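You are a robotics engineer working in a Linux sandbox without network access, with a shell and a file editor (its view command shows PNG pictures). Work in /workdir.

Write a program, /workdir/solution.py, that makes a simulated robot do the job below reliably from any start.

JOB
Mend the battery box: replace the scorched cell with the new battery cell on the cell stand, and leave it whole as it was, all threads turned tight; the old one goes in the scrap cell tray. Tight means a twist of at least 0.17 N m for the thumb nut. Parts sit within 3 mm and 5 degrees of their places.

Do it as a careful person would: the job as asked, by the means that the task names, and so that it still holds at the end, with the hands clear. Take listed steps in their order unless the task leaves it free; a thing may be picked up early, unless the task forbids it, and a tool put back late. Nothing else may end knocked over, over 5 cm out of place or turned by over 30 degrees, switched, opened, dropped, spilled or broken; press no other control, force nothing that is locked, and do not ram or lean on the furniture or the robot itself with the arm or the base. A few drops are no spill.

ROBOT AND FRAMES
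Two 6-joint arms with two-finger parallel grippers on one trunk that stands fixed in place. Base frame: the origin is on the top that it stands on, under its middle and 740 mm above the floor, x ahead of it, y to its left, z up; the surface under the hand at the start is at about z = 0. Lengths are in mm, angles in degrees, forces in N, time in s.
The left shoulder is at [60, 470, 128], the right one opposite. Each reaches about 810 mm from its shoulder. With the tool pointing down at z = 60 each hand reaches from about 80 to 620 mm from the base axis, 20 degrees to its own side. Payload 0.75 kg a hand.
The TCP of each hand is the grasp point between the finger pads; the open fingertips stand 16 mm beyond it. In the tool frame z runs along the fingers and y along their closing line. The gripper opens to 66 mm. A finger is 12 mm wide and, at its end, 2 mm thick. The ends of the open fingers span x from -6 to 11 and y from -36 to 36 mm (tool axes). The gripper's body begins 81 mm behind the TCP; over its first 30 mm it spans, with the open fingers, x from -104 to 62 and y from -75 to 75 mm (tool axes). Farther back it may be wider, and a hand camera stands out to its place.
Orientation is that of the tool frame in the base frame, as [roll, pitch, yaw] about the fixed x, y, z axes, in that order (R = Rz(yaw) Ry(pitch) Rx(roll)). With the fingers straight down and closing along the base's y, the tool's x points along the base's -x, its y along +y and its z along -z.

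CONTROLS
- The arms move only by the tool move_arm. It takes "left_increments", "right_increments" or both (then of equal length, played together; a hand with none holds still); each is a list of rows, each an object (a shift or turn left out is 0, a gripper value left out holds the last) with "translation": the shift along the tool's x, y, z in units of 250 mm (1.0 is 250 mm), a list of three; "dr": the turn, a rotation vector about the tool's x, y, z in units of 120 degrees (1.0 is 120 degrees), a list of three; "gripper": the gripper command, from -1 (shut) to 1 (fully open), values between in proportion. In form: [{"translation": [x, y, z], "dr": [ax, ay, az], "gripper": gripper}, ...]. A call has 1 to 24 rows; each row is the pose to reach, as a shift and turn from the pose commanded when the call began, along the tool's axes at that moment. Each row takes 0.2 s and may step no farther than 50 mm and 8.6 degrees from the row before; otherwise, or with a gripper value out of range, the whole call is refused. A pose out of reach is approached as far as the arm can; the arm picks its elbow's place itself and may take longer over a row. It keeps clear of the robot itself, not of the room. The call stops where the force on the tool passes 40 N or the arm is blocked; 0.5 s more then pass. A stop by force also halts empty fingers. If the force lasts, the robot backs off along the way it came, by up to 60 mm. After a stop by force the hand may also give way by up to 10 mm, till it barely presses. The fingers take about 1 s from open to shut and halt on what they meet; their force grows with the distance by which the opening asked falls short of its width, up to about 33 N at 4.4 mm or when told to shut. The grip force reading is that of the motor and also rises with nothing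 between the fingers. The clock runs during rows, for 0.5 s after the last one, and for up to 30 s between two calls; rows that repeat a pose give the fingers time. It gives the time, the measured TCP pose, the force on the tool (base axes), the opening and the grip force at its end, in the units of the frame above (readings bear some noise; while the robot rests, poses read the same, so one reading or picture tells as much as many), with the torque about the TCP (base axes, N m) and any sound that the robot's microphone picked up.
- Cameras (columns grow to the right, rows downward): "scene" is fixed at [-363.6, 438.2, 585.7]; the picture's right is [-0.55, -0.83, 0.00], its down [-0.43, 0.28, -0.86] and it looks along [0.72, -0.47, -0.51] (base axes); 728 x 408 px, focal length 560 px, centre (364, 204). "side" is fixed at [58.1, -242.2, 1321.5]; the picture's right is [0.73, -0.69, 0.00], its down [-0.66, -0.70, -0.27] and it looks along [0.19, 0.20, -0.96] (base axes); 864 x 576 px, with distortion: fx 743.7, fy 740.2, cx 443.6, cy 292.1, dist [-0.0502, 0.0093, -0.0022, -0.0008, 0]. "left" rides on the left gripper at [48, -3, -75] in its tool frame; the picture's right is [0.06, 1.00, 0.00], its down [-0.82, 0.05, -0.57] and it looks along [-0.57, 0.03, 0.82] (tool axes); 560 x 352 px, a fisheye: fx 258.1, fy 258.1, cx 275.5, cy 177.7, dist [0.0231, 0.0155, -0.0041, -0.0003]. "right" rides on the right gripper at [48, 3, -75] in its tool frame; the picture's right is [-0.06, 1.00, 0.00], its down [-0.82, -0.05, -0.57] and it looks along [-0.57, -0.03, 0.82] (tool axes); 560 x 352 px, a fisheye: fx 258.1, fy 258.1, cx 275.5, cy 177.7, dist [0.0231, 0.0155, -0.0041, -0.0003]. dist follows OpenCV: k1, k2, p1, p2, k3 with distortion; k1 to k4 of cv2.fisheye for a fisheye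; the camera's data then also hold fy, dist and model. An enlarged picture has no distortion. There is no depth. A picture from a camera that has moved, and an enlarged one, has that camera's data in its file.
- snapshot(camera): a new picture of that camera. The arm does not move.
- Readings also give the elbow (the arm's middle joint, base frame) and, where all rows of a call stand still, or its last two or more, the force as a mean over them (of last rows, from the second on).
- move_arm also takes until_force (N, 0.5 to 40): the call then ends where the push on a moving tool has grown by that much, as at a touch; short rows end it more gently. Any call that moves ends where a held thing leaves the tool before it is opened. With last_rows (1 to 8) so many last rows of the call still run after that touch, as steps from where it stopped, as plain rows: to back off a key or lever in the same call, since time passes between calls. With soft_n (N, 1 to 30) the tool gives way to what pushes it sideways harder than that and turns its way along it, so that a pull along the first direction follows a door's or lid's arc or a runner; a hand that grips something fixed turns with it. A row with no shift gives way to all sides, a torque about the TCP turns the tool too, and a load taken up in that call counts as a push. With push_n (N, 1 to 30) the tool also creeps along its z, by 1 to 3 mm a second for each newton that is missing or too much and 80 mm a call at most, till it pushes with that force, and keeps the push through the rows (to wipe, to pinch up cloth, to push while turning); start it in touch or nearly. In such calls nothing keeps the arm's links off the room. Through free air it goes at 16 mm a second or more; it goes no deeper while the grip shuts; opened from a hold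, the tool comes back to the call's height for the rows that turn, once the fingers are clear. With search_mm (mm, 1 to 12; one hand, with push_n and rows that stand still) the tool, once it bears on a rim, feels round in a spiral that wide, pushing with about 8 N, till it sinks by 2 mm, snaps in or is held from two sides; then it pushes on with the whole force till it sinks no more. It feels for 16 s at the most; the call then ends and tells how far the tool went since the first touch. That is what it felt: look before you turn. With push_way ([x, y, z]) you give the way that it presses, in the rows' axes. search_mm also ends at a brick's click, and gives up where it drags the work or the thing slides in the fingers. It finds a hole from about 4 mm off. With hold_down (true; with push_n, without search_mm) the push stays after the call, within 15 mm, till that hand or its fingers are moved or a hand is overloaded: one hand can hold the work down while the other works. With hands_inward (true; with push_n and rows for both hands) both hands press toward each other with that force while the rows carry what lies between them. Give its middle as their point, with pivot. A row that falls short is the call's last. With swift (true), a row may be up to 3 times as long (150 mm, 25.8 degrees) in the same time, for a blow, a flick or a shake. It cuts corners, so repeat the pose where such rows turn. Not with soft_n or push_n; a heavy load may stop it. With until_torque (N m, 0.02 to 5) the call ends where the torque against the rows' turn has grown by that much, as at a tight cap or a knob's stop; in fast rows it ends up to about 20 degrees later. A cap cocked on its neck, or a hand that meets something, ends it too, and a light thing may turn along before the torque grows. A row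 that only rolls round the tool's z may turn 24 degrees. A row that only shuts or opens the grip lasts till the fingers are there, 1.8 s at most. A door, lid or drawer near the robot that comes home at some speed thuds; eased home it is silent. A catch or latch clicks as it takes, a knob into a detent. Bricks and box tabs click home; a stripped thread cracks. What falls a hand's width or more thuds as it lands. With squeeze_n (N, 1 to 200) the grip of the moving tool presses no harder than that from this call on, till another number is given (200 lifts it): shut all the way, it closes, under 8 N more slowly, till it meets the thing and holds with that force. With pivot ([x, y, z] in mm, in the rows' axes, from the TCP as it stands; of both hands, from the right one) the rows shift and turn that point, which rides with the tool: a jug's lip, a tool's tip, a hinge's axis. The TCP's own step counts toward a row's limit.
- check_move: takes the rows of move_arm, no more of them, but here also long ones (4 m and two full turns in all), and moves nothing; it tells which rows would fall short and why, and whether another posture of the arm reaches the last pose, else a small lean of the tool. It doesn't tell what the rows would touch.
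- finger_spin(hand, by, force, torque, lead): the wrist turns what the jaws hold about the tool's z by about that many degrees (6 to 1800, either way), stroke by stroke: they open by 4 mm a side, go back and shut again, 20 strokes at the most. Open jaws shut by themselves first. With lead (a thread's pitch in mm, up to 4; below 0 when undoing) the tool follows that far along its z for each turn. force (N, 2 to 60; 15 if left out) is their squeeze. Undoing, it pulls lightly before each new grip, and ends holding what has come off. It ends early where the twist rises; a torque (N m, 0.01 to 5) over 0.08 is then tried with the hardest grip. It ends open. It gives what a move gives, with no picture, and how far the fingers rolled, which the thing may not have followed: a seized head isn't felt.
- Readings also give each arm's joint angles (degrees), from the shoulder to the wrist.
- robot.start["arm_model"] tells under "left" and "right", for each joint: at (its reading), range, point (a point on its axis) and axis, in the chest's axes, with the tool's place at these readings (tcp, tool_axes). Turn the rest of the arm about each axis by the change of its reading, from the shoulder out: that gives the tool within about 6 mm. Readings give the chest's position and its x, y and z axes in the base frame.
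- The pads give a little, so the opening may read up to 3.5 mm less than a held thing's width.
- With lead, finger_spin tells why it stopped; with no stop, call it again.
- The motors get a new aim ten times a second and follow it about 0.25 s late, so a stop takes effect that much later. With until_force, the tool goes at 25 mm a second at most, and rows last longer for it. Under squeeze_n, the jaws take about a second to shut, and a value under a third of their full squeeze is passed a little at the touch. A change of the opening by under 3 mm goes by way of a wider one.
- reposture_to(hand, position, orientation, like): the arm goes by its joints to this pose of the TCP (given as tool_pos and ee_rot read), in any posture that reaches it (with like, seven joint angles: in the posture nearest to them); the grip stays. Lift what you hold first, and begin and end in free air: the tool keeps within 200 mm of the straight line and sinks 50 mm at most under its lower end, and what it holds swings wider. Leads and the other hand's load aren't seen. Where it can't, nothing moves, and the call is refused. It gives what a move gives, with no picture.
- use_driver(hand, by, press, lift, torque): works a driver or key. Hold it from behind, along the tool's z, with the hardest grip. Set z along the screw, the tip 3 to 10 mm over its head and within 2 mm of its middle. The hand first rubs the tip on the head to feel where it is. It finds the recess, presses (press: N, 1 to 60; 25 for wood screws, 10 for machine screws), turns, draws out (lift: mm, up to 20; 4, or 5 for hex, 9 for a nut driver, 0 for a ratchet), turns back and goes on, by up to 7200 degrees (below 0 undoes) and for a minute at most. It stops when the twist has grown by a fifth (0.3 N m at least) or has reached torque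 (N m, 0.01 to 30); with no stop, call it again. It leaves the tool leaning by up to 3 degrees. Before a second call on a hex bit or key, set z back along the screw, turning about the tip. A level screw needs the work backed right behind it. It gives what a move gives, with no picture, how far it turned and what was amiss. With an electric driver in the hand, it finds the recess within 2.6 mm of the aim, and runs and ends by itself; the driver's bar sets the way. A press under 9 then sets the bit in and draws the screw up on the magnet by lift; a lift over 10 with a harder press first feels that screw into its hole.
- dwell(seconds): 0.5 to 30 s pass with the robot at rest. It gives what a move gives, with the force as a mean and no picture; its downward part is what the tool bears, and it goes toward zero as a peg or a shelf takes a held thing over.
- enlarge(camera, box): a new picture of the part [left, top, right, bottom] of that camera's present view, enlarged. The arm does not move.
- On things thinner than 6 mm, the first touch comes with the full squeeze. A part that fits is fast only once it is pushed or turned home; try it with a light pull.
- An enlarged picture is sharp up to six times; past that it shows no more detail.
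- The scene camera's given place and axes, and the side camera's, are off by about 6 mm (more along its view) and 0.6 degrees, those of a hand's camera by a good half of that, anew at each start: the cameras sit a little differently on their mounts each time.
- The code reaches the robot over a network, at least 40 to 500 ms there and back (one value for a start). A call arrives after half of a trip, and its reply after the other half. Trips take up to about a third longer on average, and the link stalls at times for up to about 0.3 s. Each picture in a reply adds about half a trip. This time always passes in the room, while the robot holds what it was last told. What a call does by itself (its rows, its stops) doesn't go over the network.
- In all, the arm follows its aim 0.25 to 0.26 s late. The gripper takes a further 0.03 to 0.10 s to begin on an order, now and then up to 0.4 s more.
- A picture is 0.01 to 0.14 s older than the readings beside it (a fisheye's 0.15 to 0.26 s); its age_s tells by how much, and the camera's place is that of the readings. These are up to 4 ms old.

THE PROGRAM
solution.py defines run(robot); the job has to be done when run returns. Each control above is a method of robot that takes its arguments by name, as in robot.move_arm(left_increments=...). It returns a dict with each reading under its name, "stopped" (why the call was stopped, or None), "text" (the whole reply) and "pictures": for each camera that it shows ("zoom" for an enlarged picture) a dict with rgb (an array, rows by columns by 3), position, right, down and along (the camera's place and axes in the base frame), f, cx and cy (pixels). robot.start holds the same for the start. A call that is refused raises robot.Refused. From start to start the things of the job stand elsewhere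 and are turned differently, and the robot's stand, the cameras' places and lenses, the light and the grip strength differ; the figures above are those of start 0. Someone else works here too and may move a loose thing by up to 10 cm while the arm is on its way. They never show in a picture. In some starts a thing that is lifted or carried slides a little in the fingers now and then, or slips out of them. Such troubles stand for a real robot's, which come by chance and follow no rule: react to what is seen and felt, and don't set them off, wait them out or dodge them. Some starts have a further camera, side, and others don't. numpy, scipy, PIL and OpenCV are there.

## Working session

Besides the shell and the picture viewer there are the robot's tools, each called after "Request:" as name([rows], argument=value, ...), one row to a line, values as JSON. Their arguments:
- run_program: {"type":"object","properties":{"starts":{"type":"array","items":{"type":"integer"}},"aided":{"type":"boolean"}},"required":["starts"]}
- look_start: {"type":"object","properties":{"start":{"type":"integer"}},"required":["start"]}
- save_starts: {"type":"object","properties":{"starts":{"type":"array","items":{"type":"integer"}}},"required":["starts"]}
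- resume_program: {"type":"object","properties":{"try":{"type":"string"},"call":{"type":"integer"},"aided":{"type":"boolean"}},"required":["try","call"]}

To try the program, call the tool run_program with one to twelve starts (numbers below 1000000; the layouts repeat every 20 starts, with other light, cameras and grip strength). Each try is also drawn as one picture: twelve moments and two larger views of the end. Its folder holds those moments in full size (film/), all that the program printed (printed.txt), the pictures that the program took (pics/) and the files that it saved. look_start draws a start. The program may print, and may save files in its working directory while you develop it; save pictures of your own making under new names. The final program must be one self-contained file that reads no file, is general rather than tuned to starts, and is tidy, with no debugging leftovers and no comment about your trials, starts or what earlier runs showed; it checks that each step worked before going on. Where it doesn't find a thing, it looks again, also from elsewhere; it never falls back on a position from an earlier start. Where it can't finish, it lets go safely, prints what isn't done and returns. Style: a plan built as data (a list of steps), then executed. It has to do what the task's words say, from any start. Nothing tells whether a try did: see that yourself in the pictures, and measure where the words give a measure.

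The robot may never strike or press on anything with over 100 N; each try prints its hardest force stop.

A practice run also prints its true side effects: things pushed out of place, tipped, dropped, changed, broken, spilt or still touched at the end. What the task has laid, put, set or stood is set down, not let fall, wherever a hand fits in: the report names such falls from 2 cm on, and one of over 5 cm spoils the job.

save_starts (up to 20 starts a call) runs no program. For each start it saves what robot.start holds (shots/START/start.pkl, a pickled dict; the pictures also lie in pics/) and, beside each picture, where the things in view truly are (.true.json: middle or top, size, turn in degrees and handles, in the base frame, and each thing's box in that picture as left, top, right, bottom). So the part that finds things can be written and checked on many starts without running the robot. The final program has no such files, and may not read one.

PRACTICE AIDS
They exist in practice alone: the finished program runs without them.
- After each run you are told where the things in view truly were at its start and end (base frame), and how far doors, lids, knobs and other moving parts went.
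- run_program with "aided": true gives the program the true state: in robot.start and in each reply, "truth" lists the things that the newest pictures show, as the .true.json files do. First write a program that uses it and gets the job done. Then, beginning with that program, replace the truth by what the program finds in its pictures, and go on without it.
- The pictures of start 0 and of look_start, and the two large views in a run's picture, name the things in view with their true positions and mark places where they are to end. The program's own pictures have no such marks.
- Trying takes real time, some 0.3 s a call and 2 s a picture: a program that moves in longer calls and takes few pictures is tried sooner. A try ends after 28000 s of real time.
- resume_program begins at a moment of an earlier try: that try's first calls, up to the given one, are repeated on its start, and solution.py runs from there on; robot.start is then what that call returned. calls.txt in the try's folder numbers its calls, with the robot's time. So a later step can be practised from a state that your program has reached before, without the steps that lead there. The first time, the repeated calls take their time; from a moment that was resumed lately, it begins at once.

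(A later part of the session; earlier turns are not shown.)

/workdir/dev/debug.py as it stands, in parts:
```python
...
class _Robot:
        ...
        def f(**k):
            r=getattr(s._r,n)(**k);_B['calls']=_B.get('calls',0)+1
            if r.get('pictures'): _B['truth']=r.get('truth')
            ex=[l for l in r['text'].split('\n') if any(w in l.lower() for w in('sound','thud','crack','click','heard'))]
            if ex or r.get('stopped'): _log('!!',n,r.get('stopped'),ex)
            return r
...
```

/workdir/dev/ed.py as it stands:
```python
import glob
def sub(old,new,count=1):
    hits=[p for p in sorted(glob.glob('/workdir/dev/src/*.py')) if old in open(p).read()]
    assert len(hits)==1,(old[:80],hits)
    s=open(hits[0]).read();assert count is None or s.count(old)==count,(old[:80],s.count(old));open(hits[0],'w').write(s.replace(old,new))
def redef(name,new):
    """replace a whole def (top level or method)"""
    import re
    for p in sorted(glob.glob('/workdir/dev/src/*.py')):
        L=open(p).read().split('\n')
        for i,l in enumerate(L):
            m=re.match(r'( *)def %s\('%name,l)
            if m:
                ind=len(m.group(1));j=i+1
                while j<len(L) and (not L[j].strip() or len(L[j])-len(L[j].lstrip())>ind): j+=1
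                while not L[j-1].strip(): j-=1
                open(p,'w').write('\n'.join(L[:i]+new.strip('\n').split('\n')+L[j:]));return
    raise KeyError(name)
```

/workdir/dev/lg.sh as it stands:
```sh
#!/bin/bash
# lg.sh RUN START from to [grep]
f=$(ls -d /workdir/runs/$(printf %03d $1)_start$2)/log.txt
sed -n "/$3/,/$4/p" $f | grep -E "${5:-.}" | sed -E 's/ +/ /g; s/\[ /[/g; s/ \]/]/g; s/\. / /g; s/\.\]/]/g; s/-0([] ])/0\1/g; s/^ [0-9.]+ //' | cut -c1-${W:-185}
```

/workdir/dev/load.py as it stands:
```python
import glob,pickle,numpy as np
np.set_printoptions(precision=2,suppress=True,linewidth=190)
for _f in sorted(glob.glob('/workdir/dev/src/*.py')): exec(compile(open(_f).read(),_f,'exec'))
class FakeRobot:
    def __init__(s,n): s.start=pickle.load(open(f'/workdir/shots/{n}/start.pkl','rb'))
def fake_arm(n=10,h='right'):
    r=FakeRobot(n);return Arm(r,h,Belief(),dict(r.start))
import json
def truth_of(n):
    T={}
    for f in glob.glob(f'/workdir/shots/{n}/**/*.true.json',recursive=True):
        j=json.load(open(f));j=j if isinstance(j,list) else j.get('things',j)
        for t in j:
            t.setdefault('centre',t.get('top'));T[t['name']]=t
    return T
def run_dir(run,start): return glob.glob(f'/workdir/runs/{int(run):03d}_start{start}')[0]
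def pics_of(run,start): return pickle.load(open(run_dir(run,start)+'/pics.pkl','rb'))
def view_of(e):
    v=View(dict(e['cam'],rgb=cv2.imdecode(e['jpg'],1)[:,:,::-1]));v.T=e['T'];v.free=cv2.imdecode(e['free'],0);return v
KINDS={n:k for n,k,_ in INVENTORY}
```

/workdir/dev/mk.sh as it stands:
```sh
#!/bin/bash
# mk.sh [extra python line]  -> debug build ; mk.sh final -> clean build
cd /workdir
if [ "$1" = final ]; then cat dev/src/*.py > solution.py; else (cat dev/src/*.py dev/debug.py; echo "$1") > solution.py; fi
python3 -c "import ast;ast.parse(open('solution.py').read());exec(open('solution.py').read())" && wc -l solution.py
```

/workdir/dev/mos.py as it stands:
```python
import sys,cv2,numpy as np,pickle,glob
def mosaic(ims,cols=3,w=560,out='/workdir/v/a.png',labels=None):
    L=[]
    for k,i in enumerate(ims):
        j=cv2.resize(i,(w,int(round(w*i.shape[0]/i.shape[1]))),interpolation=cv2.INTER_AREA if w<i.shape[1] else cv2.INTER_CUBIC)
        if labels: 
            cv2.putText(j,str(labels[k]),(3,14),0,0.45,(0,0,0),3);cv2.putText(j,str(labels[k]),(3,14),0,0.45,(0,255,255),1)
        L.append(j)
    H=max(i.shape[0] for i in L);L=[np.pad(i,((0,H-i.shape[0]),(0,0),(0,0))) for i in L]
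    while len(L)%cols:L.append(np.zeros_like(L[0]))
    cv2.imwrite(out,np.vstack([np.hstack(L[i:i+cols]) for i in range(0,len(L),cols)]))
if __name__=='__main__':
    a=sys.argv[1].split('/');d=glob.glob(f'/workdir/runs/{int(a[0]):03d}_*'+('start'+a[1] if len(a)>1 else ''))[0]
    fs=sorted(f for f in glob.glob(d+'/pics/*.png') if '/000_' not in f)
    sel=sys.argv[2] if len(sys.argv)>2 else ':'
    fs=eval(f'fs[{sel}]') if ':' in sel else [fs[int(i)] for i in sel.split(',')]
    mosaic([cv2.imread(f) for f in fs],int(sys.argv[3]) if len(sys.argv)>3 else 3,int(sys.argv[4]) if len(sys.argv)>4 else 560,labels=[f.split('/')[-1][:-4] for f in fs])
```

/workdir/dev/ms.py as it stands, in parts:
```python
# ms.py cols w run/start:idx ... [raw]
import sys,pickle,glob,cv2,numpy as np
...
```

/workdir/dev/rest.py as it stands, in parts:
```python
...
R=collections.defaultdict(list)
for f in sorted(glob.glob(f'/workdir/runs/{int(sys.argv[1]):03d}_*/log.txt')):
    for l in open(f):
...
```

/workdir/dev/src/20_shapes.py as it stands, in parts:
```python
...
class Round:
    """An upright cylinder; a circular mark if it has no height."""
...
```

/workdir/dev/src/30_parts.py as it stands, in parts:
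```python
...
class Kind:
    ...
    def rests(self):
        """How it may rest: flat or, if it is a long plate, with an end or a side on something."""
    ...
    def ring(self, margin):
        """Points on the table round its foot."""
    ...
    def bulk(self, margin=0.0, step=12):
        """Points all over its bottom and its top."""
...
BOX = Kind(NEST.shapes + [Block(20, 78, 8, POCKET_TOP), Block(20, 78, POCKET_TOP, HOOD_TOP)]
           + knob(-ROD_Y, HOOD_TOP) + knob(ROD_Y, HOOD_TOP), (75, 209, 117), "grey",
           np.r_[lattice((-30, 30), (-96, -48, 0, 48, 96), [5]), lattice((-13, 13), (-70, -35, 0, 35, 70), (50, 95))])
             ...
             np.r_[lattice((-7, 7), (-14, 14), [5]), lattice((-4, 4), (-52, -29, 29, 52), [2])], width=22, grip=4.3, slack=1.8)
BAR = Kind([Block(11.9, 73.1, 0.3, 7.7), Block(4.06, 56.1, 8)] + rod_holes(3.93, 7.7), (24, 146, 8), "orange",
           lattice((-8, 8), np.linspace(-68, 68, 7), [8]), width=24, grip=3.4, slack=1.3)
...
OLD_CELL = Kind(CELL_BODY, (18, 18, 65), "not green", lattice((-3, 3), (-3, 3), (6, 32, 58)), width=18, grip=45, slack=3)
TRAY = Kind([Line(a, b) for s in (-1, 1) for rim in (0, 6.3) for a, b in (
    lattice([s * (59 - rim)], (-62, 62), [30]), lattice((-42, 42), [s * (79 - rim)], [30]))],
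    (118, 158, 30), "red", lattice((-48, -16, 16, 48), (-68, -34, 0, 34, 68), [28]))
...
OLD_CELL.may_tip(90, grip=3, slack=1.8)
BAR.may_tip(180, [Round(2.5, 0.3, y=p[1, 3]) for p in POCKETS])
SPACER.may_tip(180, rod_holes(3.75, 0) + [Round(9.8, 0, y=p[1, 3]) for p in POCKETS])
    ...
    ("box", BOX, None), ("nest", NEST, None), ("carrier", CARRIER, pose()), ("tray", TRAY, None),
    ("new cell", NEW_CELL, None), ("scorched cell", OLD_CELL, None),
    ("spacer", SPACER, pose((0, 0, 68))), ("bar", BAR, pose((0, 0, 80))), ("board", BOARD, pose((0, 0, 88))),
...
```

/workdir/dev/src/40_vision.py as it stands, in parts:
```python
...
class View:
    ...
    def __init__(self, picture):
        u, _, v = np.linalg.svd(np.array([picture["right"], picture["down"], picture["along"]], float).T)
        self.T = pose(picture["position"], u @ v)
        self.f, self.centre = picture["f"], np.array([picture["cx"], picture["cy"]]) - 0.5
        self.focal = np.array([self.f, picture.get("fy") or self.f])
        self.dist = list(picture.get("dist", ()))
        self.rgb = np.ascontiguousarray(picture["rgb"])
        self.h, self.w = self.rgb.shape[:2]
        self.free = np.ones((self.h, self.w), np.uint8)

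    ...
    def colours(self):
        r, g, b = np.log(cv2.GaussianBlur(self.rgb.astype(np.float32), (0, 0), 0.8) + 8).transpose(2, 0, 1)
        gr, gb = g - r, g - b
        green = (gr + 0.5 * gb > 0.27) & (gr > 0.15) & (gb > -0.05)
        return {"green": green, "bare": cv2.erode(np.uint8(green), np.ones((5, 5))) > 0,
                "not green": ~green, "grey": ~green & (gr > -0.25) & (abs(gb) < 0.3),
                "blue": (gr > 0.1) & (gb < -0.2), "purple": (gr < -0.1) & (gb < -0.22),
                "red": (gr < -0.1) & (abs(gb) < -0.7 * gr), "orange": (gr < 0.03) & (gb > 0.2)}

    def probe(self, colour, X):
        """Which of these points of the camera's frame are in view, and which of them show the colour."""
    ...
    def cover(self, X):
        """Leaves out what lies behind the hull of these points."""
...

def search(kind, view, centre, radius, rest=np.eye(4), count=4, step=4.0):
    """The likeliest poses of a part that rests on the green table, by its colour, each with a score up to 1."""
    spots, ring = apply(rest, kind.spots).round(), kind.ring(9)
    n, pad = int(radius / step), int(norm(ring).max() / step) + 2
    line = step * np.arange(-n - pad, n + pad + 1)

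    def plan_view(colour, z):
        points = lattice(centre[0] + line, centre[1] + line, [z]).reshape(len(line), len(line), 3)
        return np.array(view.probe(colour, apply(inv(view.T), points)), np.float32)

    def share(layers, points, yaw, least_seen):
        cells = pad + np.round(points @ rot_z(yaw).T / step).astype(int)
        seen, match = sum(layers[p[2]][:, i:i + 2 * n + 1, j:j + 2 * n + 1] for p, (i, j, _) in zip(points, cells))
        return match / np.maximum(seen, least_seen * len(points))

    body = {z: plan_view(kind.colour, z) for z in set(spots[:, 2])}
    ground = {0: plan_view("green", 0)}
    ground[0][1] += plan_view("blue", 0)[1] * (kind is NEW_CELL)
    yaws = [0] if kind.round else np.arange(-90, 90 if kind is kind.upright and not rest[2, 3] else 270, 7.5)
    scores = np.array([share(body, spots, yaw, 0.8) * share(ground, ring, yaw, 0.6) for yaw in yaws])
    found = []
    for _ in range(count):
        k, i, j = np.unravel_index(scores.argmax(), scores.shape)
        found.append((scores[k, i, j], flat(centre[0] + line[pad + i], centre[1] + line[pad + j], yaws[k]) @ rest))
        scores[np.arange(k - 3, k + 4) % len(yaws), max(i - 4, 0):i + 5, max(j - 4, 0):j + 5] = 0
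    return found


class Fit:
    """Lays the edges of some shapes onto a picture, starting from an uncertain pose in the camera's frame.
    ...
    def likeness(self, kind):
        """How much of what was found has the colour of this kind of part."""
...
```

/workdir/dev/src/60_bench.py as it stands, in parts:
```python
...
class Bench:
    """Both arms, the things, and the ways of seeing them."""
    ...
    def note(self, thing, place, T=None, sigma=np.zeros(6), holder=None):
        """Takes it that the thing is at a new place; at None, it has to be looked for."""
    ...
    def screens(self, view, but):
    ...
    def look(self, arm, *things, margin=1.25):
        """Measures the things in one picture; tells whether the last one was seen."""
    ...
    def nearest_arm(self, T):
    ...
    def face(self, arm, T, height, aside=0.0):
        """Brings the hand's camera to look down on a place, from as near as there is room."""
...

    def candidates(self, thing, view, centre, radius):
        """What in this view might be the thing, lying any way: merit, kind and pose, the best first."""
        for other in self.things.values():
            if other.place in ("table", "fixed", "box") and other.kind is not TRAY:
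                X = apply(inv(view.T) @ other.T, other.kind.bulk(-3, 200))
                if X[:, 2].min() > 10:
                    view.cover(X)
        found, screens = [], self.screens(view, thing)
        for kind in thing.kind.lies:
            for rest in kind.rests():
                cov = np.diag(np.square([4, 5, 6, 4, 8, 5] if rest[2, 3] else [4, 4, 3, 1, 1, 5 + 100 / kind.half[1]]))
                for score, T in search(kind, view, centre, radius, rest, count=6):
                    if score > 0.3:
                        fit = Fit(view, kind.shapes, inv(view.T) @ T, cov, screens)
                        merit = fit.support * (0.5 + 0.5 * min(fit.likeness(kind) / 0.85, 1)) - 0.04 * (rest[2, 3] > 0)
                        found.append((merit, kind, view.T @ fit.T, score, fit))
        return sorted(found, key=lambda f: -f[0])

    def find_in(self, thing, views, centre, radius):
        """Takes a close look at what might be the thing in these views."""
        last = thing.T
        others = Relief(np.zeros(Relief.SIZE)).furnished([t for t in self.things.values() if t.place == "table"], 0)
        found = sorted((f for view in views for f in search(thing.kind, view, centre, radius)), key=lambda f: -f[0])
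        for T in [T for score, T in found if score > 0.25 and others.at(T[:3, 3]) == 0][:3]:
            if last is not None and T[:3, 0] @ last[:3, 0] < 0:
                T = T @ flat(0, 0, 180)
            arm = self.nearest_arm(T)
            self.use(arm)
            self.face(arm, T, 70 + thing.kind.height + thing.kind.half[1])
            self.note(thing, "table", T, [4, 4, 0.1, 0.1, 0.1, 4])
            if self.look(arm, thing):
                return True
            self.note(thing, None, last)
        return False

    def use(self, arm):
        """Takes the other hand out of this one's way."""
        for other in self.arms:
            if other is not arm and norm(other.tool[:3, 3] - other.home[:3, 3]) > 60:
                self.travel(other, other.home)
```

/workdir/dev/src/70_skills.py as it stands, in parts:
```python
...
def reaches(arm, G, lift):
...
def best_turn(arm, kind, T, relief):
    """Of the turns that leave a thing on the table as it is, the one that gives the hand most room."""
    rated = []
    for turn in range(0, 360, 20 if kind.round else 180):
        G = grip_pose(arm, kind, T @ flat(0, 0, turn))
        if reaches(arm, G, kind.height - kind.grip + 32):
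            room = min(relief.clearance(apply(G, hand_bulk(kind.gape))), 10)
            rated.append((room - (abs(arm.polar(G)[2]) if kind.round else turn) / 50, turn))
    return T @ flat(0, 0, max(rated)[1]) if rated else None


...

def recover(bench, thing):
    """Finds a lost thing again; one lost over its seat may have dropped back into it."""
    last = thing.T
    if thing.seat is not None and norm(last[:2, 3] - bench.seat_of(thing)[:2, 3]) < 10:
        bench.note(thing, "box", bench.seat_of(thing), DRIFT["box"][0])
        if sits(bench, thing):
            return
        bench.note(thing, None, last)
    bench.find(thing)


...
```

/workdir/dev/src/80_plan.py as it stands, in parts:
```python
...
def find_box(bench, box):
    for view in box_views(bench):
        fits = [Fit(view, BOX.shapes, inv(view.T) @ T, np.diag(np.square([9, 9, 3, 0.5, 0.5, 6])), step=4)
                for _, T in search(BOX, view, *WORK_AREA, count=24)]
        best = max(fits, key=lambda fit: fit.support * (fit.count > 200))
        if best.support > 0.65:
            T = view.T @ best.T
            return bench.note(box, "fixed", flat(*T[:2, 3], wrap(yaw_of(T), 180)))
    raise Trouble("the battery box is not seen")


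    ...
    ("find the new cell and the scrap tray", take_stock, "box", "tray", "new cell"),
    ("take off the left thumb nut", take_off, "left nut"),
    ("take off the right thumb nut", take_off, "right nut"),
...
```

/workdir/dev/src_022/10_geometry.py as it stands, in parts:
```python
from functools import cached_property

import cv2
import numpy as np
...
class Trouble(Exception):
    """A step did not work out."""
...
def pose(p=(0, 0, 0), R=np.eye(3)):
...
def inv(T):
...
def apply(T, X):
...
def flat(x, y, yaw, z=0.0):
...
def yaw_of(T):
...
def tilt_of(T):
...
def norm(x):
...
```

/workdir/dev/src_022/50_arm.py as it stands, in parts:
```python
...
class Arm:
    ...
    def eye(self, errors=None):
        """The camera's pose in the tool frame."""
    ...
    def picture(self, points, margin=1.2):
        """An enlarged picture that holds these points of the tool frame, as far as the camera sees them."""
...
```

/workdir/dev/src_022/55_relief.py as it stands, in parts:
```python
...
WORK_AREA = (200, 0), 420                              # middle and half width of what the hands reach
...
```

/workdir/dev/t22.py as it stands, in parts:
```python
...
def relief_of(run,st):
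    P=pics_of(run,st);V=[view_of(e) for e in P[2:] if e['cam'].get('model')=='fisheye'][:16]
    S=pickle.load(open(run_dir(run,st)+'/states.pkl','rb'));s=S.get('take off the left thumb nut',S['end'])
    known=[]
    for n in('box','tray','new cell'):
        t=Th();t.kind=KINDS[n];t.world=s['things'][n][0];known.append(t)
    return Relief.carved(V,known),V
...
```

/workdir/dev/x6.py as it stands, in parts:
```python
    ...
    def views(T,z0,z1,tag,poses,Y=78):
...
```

```bash
cd /workdir/dev && cat > /tmp/e.py <<'EOF'
from ed import *
redef('candidates','''
    def candidates(self, thing, views, centre, radius):
        """What in these views might be the thing, lying any way: merit, kind and pose, the best first."""
        for view, other in product(views, self.things.values()):
            if other.place in ("table", "fixed", "box") and other.kind is not TRAY:
                X = apply(inv(view.T) @ other.T, other.kind.bulk(-3, 200))
                if X[:, 2].min() > 10:
                    view.cover(X)
        found = []
        for kind in thing.kind.lies:
            for rest in kind.rests():
                cov = np.diag(np.square([4, 5, 6, 4, 8, 5] if rest[2, 3] else [4, 4, 3, 1, 1, 5 + 100 / kind.half[1]]))
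                hits = [(*hit, view) for view in views for hit in search(kind, view, centre, radius, rest)]
                for _, T, view in sorted(hits, key=lambda hit: -hit[0])[:6 + len(views)]:
                    fit = Fit(view, kind.shapes, inv(view.T) @ T, cov, self.screens(view, thing))
                    merit = fit.support * (0.5 + 0.5 * min(fit.likeness(kind) / 0.85, 1)) - 0.04 * (rest[2, 3] > 0)
                    found.append((merit, kind, view.T @ fit.T))
        return sorted(found, key=lambda f: -f[0])
''')
redef('find_in','''
    def find_in(self, thing, views, centre, radius):
        """Takes a close look at the likeliest few of what might be the thing in these views."""
        tried = []
        for merit, kind, T in self.candidates(thing, views, centre, radius):
            if merit > 0.3 and len(tried) < 3 and all(norm(T[:2, 3] - place) > 30 for place in tried):
                tried.append(T[:2, 3])
                if self.identify(thing, kind, T):
                    return True
        return False

    def identify(self, thing, kind, T):
        """Notes the thing if it is seen about T from near by."""
        arm, last = self.nearest_arm(T), thing.T
        self.face(arm, T, 70 + kind.height + kind.half[1])
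        view = arm.picture(apply(inv(arm.tool) @ T, kind.bulk(35, 200)), 1)
        found = self.candidates(thing, [view], T[:2, 3], 28)
        if not found or found[0][0] < 0.7:
            return False
        _, thing.kind, T = found[0]
        if last is not None and T[:3, 0] @ last[:3, 0] < 0 and thing.kind is thing.kind.upright:
            T = T @ flat(0, 0, 180)
        if tilt_of(T) > 6 or view.probe("blue", apply(inv(view.T) @ T, thing.kind.ring(9)))[1].mean() > 0.4:
            self.note(thing, "table", T, [4, 4, 3, 3, 3, 4])
        else:
            self.note(thing, "table", flat(*T[:2, 3], yaw_of(T)), [4, 4, 0.1, 0.1, 0.1, 4])
        if not self.look(arm, thing):
            self.note(thing, None, last)
        return bool(thing.place)
''')
sub('from functools import cached_property\n','from functools import cached_property\nfrom itertools import product\n')
sub('''                "red": (gr < -0.1) & (abs(gb) < -0.7 * gr), "orange": (gr < 0.03) & (gb > 0.2)}''','''                "red": (gr < -0.1) & (abs(gb) < -0.7 * gr)}''')
sub('(24, 146, 8), "orange"','(24, 146, 8), "not green"')
sub('Round(2.5, 0.3, y=p[1, 3])','Round(3.4, 0.3, y=p[1, 3])')
sub('rest=np.eye(4), count=4, step=4.0','rest=np.eye(4), count=6, step=4.0')
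sub('''    for _ in range(count):
        k, i, j =''','''    while len(found) < count and scores.max() > 0.2:
        k, i, j =''')
sub('''        best = max(fits, key=lambda fit: fit.support * (fit.count > 200))
        if best.support > 0.65:''','''        best = max((fit for fit in fits if fit.count > 200), key=lambda fit: fit.support, default=None)
        if best and best.support > 0.65:''')
sub('''        if reaches(arm, G, kind.height - kind.grip + 32):''','''        if all(reaches(arm, G @ pose((x, 0, 0)), kind.height - kind.grip + 32) for x in (0, 24)):''')
sub('''            recover(bench, thing)
        else:
            able =''','''            recover(bench, thing)
        elif thing.kind.upright not in (thing.kind, OLD_CELL):
            raise Trouble(f"the {thing.name} has fallen over")
        else:
            able =''')
EOF
PYTHONPATH=. python3 /tmp/e.py; grep -n "search(" t*.py | head; cat > t32.py <<'EOF'
# offline check of the stock taking and the box search with the present candidates()
from load import *
import sys,time,re
b=Bench(FakeRobot(0))
for d in sorted(glob.glob(f'/workdir/runs/{int(sys.argv[1]):03d}_*')):
    st=d.split('start')[1];P=pics_of(sys.argv[1],st);S=pickle.load(open(d+'/states.pkl','rb'))['take off the left thumb nut']['things']
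    for t in b.things.values(): t.place=None;t.T=None
    box=b.things['box'];box.place,box.T='fixed',S['nest'][0]
    out=[]
    r=search(BOX,view_of([e for e in P if e['cam']['f']>400 and e['cam']['position'][0]<-200][0]),*WORK_AREA,count=24)
    out.append('box n%d %s'%(len(r),[round(float(s),2) for s,T in r if norm(T[:2,3]-box.T[:2,3])<25][:1]))
    for nm in('tray','new cell'):
        i=[i for i,e in enumerate(P) if e['tag']==' '+nm][0];c=S[nm][0][:2,3];t0=time.time()
        V=[view_of(e) for e in P[2:i] if e['cam'].get('model')=='fisheye']
        F=b.candidates(b.things[nm],V,*WORK_AREA);good=[f for f in F if norm(f[2][:2,3]-c)<25];bad=[f for f in F if norm(f[2][:2,3]-c)>=25]
        G=b.candidates(b.things[nm],[view_of(P[i])],c+3,28)
        D=lambda L:'%.2f L%d d%d'%(L[0][0],L[0][1].lies.index(L[0][1]),norm(L[0][2][:2,3]-c)) if L else '--'
        out.append(f"| {nm} {D(good)} bad {D(bad)} close {D(G)} z{G[0][2][2,3] if G else 0:.1f} {time.time()-t0:.0f}s")
    print(st,*out,flush=True)
EOF
python3 t32.py 22 > /tmp/a.txt & python3 t32.py 23 > /tmp/b.txt; wait; cat /tmp/a.txt /tmp/b.txt
```

```text
t18.py:9:        R=search(BOX,V,(260,0),340,count=3);o=f'{n} {time.time()-t:.1f}s'
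t20.py:18:        print([(round(float(s),2),T[:2,3].tolist()) for v in V for s,T in search(k,[v],*WORK_AREA,count=1)])
t30.py:11:        m=re.search(r'REST (.*?) \[(.*?)\] (.*)',l)Traceback (most recent call last):
  File "/workdir/dev/t32.py", line 10, in <module>
    r=search(BOX,view_of([e for e in P if e['cam']['f']>400 and e['cam']['position'][0]<-200][0]),*WORK_AREA,count=24)
                         ~~~~~~~~~~~~~~~~~~~~~~~~~~~~~~~~~~~~~~~~~~~~~~~~~~~~~~~~~~~~~~~~~~~~^^^
IndexError: list index out of range
Traceback (most recent call last):
  File "/workdir/dev/t32.py", line 6, in <module>
    st=d.split('start')[1];P=pics_of(sys.argv[1],st);S=pickle.load(open(d+'/states.pkl','rb'))['take off the left thumb nut']['things']
                                                       ~~~~~~~~~~~~~~~~~~~~~~~~~~~~~~~~~~~~~~~^^^^^^^^^^^^^^^^^^^^^^^^^^^^^^^
KeyError: 'take off the left thumb nut'
```

```bash
cd /workdir/dev && sed -i "s/\['take off the left thumb nut'\]\['things'\]/;S=list(S.values())[5]['things']/; s/view_of(\[e for e in P if e\['cam'\]\['f'\]>400 and e\['cam'\]\['position'\]\[0\]<-200\]\[0\])/view_of(P[2])/" t32.py; python3 t32.py 22 > /tmp/a.txt & python3 t32.py 23 > /tmp/b.txt; wait; cat /tmp/a.txt /tmp/b.txt
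```

```text
102 box n24 [0.66] | tray 0.82 L0 d19 bad 0.40 L0 d217 close 0.72 L0 d5 z-0.0 5s | new cell 0.86 L0 d8 bad 0.64 L1 d52 close 0.97 L0 d1 z1.5 7s
105 box n24 [0.68] | tray 1.00 L0 d6 bad 0.55 L0 d30 close 1.00 L0 d7 z0.7 6s | new cell 0.90 L0 d1 bad 0.72 L1 d25 close 0.94 L0 d0 z0.9 5s
106 box n24 [0.66] | tray 1.00 L0 d1 bad 0.60 L0 d30 close 1.00 L0 d0 z0.5 5s | new cell 0.86 L0 d1 bad 0.64 L1 d25 close 0.97 L0 d0 z0.6 6s
110 box n24 [0.71] | tray 1.00 L0 d6 bad 0.58 L0 d26 close 1.00 L0 d0 z-0.1 6s | new cell 1.00 L0 d2 bad 0.55 L1 d29 close 0.90 L0 d1 z0.8 5s
111 box n24 [0.68] | tray 1.00 L0 d0 bad 0.62 L0 d33 close 1.00 L0 d0 z0.4 5s | new cell 0.88 L0 d4 bad 0.72 L1 d26 close 0.90 L0 d0 z0.3 8s
113 box n24 [0.64] | tray 1.00 L0 d2 bad 0.76 L0 d38 close 1.00 L0 d0 z0.5 5s | new cell 0.87 L0 d1 bad 0.62 L1 d26 close 0.94 L0 d0 z0.1 8s
115 box n24 [0.68] | tray 1.00 L0 d2 bad 0.67 L0 d34 close 0.90 L0 d0 z0.0 5s | new cell 0.81 L0 d2 bad 0.57 L1 d32 close 0.91 L0 d0 z1.0 6s
117 box n24 [0.71] | tray 1.00 L0 d2 bad 0.60 L0 d30 close 1.00 L0 d0 z0.6 5s | new cell 0.81 L0 d3 bad 0.63 L1 d28 close 0.94 L0 d0 z0.1 7s
12 box n24 [0.68] | tray 0.91 L0 d2 bad 0.64 L0 d25 close 1.00 L0 d0 z-0.0 6s | new cell 0.75 L0 d5 bad 0.54 L1 d25 close 0.95 L0 d0 z0.4 7s
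14 box n24 [0.61] | tray 1.00 L0 d0 bad 0.72 L0 d28 close 0.98 L0 d1 z0.3 6s | new cell 1.00 L0 d0 bad 0.75 L1 d35 close 0.97 L0 d1 z1.7 8s
7 box n24 [0.89] | tray 0.73 L0 d8 bad 0.56 L0 d27 close 0.91 L0 d0 z0.8 5s | new cell 1.00 L0 d1 bad 0.69 L1 d30 close 0.96 L0 d1 z1.2 6s
8 box n24 [] | tray 1.00 L0 d7 bad 0.63 L0 d30 close 1.00 L0 d0 z0.7 5s | new cell 0.95 L0 d3 bad 0.71 L1 d29 close 0.90 L0 d2 z2.7 7s
120 box n24 [0.68] | tray 0.77 L0 d5 bad 0.62 L0 d33 close 1.00 L0 d0 z0.1 5s | new cell 0.93 L0 d1 bad 0.67 L1 d31 close 0.96 L0 d1 z1.1 8s
121 box n24 [] | tray 1.00 L0 d3 bad 0.71 L0 d37 close 1.00 L0 d0 z-0.0 5s | new cell 0.86 L0 d2 bad 0.65 L1 d33 close 0.95 L0 d1 z0.8 7s
122 box n24 [0.59] | tray 0.68 L0 d17 bad 0.60 L0 d26 close 0.84 L0 d0 z0.3 6s | new cell 0.82 L0 d2 bad 0.47 L1 d33 close 0.90 L0 d1 z1.2 7s
123 box n24 [0.68] | tray 1.00 L0 d7 bad 0.66 L0 d25 close 1.00 L0 d6 z0.5 6s | new cell 0.93 L1 d8 bad 0.41 L1 d32 close 0.97 L0 d0 z1.2 6s
124 box n24 [0.62] | tray 1.00 L0 d2 bad 0.67 L0 d30 close 1.00 L0 d0 z0.8 6s | new cell 0.85 L0 d7 bad 0.53 L1 d49 close 0.95 L0 d0 z0.4 7s
126 box n24 [0.63] | tray 1.00 L0 d2 bad 0.75 L0 d41 close 1.00 L0 d0 z0.1 5s | new cell 0.96 L0 d4 bad 0.73 L1 d26 close 0.95 L0 d0 z0.3 6s
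128 box n24 [] | tray 1.00 L0 d3 bad 0.75 L0 d27 close 0.97 L0 d1 z0.3 6s | new cell 1.00 L0 d2 bad 0.77 L1 d31 close 0.91 L0 d0 z2.8 9s
129 box n24 [0.68] | tray 1.00 L0 d4 bad 0.62 L0 d25 close 0.96 L0 d0 z0.6 6s | new cell 0.96 L0 d16 bad 0.62 L1 d25 close 0.98 L0 d2 z1.6 7s
132 box n24 [0.76] | tray 1.00 L0 d6 bad 0.65 L0 d27 close 1.00 L0 d1 z0.6 4s | new cell 0.84 L0 d2 bad 0.50 L1 d35 close 0.96 L0 d1 z1.4 7s
137 box n24 [0.69] | tray 1.00 L0 d13 bad 0.67 L0 d25 close 0.94 L0 d0 z0.2 5s | new cell 0.88 L0 d0 bad 0.58 L1 d35 close 0.96 L0 d0 z-0.1 7s
138 box n24 [0.58] | tray 0.94 L0 d6 bad 0.61 L0 d30 close 1.00 L0 d0 z0.3 6s | new cell 0.85 L0 d6 bad 0.58 L1 d27 close 0.96 L0 d1 z1.0 7s
139 box n24 [0.68] | tray 0.86 L0 d0 bad 0.59 L0 d32 close 0.99 L0 d0 z0.0 5s | new cell 0.84 L0 d3 bad 0.56 L1 d27 close 0.83 L0 d0 z0.8 6s
```

```bash
cd /workdir/dev && for s in 102 105; do W=220 ./lg.sh 22 $s 1 900 " tray table" ; done; W=220 ./lg.sh 23 122 1 900 " tray table";  W=220 ./lg.sh 23 123 1 900 " tray table"; python3 - <<'EOF'
from load import *
import os
a=[]
for r,s in((22,102),(22,105),(23,122),(23,123)):
    P=pics_of(r,s);a.append(f"{r}/{s}:"+str([i for i,e in enumerate(P) if e['tag']==' tray'][0]))
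os.system('python3 ms.py 4 400 '+' '.join(a))
EOF
```

```text
c104 p39 l tray table ok 0.44/0.78 n714 [13.6 24.8 0.1 0.1 -0.4 0.9] at [277.2 348.5 0] tilt 0.3 TRUE [290 340 15] tilt 0 yaw -90.0 d [-6.2 -1.4 0]
c484 p84 l tray table ok 0.68/0.69 n455 [0.7 -0.1 0.5 0.1 -0.1 0.1] at [277.5 348.1 0.2] tilt 0.3 TRUE [290 340 15] tilt 0 yaw -90.0 d [-5.8 -1.9 0.2]
c103 p38 l tray table ok 0.81 n816 [2.1 14.2 1 -0.1 -0.1 0.1] at [181.8 229.2 0] tilt 0.0 TRUE [190 240 15] tilt 0 yaw -90.0 d [-1.7 -7.5 0]
c454 p82 l tray table ok 1.00 n572 [1.7 6 0.5 0.1 -0.1 0.3] at [182.9 233.9 0] tilt 0.0 TRUE [190 240 15] tilt 0 yaw -90.0 d [-0.6 -2.8 0]
c104 p39 l tray table ok 0.46/0.85 n701 [12.5 25.2 0.3 0.1 -0.3 0.1] at [288 333 0] tilt 0.3 TRUE [290 340 15] tilt 0 yaw -90.0 d [-0.6 -0.4 0]
c101 p37 l tray table ok 0.83 n808 [6.7 8.2 0.6 -0.1 0 -6.8] at [184.8 292.8 0] tilt 0.0 TRUE [190 290 15] tilt 0 yaw -90.0 d [-1.7 -7.5 0]
```

View /workdir/v/a.png

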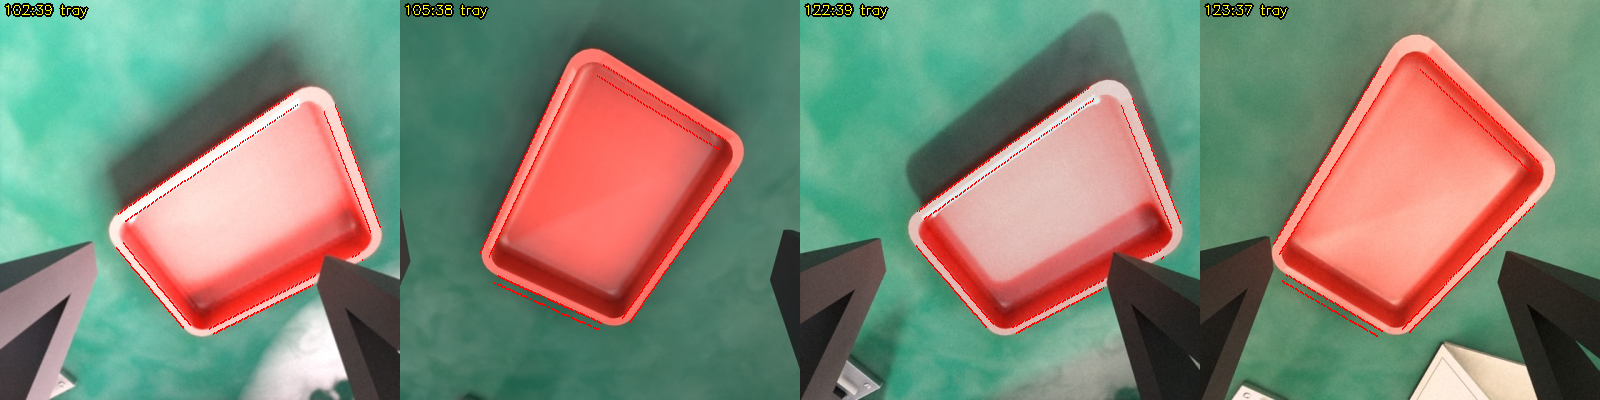

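```bash
cd /workdir/dev && sed -i "s/^b=Bench(FakeRobot(0))/b=Bench(FakeRobot(0));TRAY.colour='not green'/; s/for nm in('tray','new cell')/for nm in('tray',)/; s/>=25/>=60/" t32.py; python3 t32.py 22 > /tmp/a.txt & python3 t32.py 23 > /tmp/b.txt; wait; cat /tmp/a.txt /tmp/b.txt | cut -d' ' -f1,6-; python3 t32.py 20 | cut -d' ' -f1,6-
```

```text
102 tray 0.66 L0 d24 bad 0.46 L0 d213 close 0.75 L0 d5 z0.0 5s
105 tray 1.00 L0 d10 bad 0.65 L0 d387 close 1.00 L0 d7 z0.7 6s
106 tray 1.00 L0 d1 bad 0.72 L0 d450 close 1.00 L0 d0 z0.4 5s
110 tray 0.66 L0 d20 bad 0.73 L0 d335 close 1.00 L0 d0 z-0.1 5s
111 tray 1.00 L0 d0 bad 0.56 L0 d289 close 1.00 L0 d0 z0.4 5s
113 tray 1.00 L0 d2 bad 0.49 L0 d454 close 1.00 L0 d0 z0.5 5s
115 tray 0.73 L0 d22 bad 0.44 L0 d431 close 0.90 L0 d0 z0.0 5s
117 tray -- bad 0.57 L0 d316 close 1.00 L0 d0 z0.6 7s
12 tray 0.89 L0 d9 bad 0.52 L0 d392 close 1.00 L0 d0 z-0.0 5s
14 tray 1.00 L0 d0 bad 0.50 L0 d596 close 0.98 L0 d1 z0.3 4s
7 tray 0.59 L0 d9 bad 0.53 L0 d611 close 0.98 L0 d0 z0.8 6s
8 tray 1.00 L0 d7 bad 0.80 L0 d392 close 1.00 L0 d0 z0.7 5s
120 tray 0.55 L0 d23 bad 0.53 L0 d292 close 1.00 L0 d0 z0.1 5s
121 tray -- bad 0.62 L0 d408 close 1.00 L0 d0 z-0.0 5s
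122 tray 0.45 L0 d22 bad 0.65 L0 d404 close 0.79 L0 d5 z0.3 6s
123 tray 1.00 L0 d9 bad 0.61 L0 d464 close 0.59 L0 d14 z-0.4 6s
124 tray -- bad 0.53 L0 d329 close 1.00 L0 d0 z0.8 6s
126 tray 1.00 L0 d2 bad 0.63 L0 d461 close 1.00 L0 d0 z0.1 5s
128 tray 1.00 L0 d1 bad 0.77 L0 d390 close 0.98 L0 d1 z0.3 5s
129 tray 1.00 L0 d4 bad 0.39 L0 d350 close 0.96 L0 d0 z0.6 7s
132 tray 1.00 L0 d6 bad 0.52 L0 d415 close 1.00 L0 d1 z0.6 5s
137 tray 1.00 L0 d2 bad 0.55 L0 d327 close 0.94 L0 d0 z0.2 6s
138 tray 0.77 L0 d18 bad 0.72 L0 d586 close 1.00 L0 d0 z0.4 6s
139 tray 0.77 L0 d4 bad 0.40 L0 d252 close 0.98 L0 d0 z0.0 5s
0 tray 0.81 L0 d21 bad 0.47 L0 d414 close 0.79 L0 d5 z0.5 5s
1 tray 0.75 L0 d21 bad 0.65 L0 d435 close 1.00 L0 d0 z1.0 5s
12 tray 0.84 L0 d5 bad 0.61 L0 d229 close 1.00 L0 d0 z0.7 4s
14 tray 1.00 L0 d0 bad 0.70 L0 d360 close 0.98 L0 d0 z0.8 5s
16 tray 1.00 L0 d1 bad 0.63 L0 d334 close 1.00 L0 d0 z0.3 4s
18 tray 0.89 L0 d3 bad 0.72 L0 d187 close 1.00 L0 d0 z0.9 4s
19 tray 0.73 L0 d9 bad 0.81 L0 d468 close 1.00 L0 d0 z0.5 4s
22 tray -- bad 0.65 L0 d413 close 0.86 L0 d0 z0.4 5s
3 tray 1.00 L0 d5 bad 0.50 L0 d735 close 0.59 L0 d8 z0.9 4s
4 tray 1.00 L0 d2 bad 0.56 L0 d330 close 1.00 L0 d0 z0.8 4s
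7 tray 0.74 L0 d6 bad 0.40 L0 d311 close 0.99 L0 d0 z1.1 6s
9 tray -- bad 0.64 L0 d493 close 0.91 L0 d1 z-0.1 6s
```

```bash
cd /workdir/dev && sed -i "s/;TRAY.colour='not green'//" t32.py; cat > /tmp/e.py <<'EOF'
from ed import *
sub('''                cov = np.diag(np.square([4, 5, 6, 4, 8, 5] if rest[2, 3] else [4, 4, 3, 1, 1, 5 + 100 / kind.half[1]]))
''','''                off = 3 + kind.half[0] / 10
                cov = np.diag(np.square([4, 5, 6, 4, 8, 5] if rest[2, 3] else [off, off, 3, 1, 1, 5 + 100 / kind.half[1]]))
''')
EOF
PYTHONPATH=. python3 /tmp/e.py; python3 t32.py 22 > /tmp/a.txt & python3 t32.py 23 > /tmp/b.txt; wait; (cat /tmp/a.txt /tmp/b.txt; python3 t32.py 20) | awk '{printf "%s: %s %s bad %s close %s %s; ", $1,$7,$9,$11,$(NF-4),$(NF-2)}'; echo; (python3 dry.py 0,1,2,3,4,5,6,7,8,9 > /tmp/a.txt 2>&1 & python3 dry.py 10,11,12,13,14,15,16,17,18,19 > /tmp/b.txt 2>&1; wait; cat /tmp/a.txt /tmp/b.txt)
```

```text
102: 0.88 d12 bad 0.42 close 0.78 d0; 105: 1.00 d7 bad -- close 1.00 d7; 106: 1.00 d1 bad -- close 1.00 d0; 110: 1.00 d5 bad -- close 1.00 d0; 111: 1.00 d0 bad -- close 1.00 d0; 113: 1.00 d2 bad -- close 1.00 d0; 115: 1.00 d1 bad -- close 0.90 d0; 117: 1.00 d0 bad -- close 1.00 d0; 12: 0.94 d2 bad -- close 1.00 d0; 14: 1.00 d0 bad -- close 0.98 d1; 7: 0.89 d2 bad -- close 0.91 d0; 8: 1.00 d7 bad -- close 1.00 d0; 120: 1.00 d1 bad -- close 1.00 d0; 121: 1.00 d3 bad -- close 1.00 d0; 122: 0.76 d11 bad 0.38 close 0.84 d0; 123: 1.00 d6 bad -- close 1.00 d6; 124: 1.00 d2 bad -- close 1.00 d0; 126: 1.00 d2 bad -- close 1.00 d0; 128: 1.00 d3 bad -- close 0.98 d1; 129: 1.00 d3 bad -- close 0.96 d0; 132: 1.00 d7 bad -- close 1.00 d1; 137: 1.00 d3 bad -- close 0.94 d0; 138: 0.96 d6 bad 0.38 close 1.00 d0; 139: 0.88 d1 bad -- close 0.99 d0; 0: 1.00 d1 bad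 -- close 1.00 d1; 1: 1.00 d3 bad -- close 1.00 d0; 12: 0.95 d2 bad -- close 1.00 d0; 14: 1.00 d0 bad -- close 0.97 d0; 16: 1.00 d1 bad -- close 0.99 d0; 18: 0.95 d2 bad -- close 1.00 d0; 19: 0.99 d0 bad -- close 1.00 d0; 22: 1.00 d1 bad -- close 0.77 d0; 3: 1.00 d10 bad 0.65 close 0.83 d0; 4: 1.00 d2 bad -- close 1.00 d0; 7: 1.00 d2 bad -- close 0.99 d0; 9: 1.00 d15 bad -- close 0.91 d1; 
0 True t 1324 843 111 len 3916 cpu 16
1 True t 1328 841 111 len 4020 cpu 19
2 True t 1363 849 111 len 3827 cpu 16
3 True t 1319 842 111 len 3987 cpu 22
  high spacer 213 [ 167. -118.] [ 430. -607.]
  high spacer 245 [ 421. -586.] [ 111. -121.]
4 True t 1347 847 111 len 5031 cpu 34
5 True t 1300 837 111 len 3745 cpu 26
6 True t 1307 840 111 len 4140 cpu 30
7 True t 1366 849 111 len 5411 cpu 33
8 True t 1314 818 106 len 3835 cpu 20
9 True t 1309 843 111 len 3820 cpu 22
10 True t 1337 845 111 len 4252 cpu 15
  high spacer 166 [ 371. -549.] [ 161. -121.]
11 True t 1354 848 111 len 5002 cpu 34
12 True t 1304 840 111 len 3972 cpu 17
13 True t 1338 845 111 len 4445 cpu 32
14 True t 1341 849 111 len 3705 cpu 18
15 True t 1316 838 111 len 3790 cpu 17
  high spacer 194 [ 213. -119.] [ 448. -527.]
  high spacer 194 [ 435. -510.] [ 161. -121.]
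16 True t 1343 850 111 len 4619 cpu 51
  high spacer 213 [ 219. -106.] [ 390. -647.]
  high spacer 214 [ 384. -626.] [ 161. -121.]
17 True t 1330 841 111 len 4782 cpu 36
18 True t 1285 810 106 len 3485 cpu 11
19 True t 1289 835 111 len 3688 cpu 17
```

```bash
cd /workdir/dev && cat > /tmp/e.py <<'EOF'
from ed import *
sub('''        self.face(arm, T, 70 + kind.height + kind.half[1])
        view = arm.picture(apply(inv(arm.tool) @ T, kind.bulk(35, 200)), 1)
        found = self.candidates(thing, [view], T[:2, 3], 28)
        if not found or found[0][0] < 0.7:
            return False
        _, thing.kind, T = found[0]
        if last is not None and T[:3, 0] @ last[:3, 0] < 0 and thing.kind is thing.kind.upright:
            T = T @ flat(0, 0, 180)
        if tilt_of(T) > 6 or view.probe("blue", apply(inv(view.T) @ T, thing.kind.ring(9)))[1].mean() > 0.4:
''','''        for aside in (0, 10, -10):
            self.face(arm, T, 70 + kind.height + kind.half[1], aside)
            view = arm.picture(apply(inv(arm.tool) @ T, kind.bulk(35, 200)), 1)
            merit, kind, T = next(iter(self.candidates(thing, [view], T[:2, 3], 28)), (0, kind, T))
            if not 0.5 < merit < 0.7:
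                break
        if merit < 0.7:
            return False
        thing.kind = kind
        if last is not None and T[:3, 0] @ last[:3, 0] < 0 and kind is kind.upright:
            T = T @ flat(0, 0, 180)
        if tilt_of(T) > 6 or view.probe("blue", apply(inv(view.T) @ T, kind.ring(9)))[1].mean() > 0.4:
''')
EOF
PYTHONPATH=. python3 /tmp/e.py; ./mk.sh ""
```

```text
1770 solution.py
```

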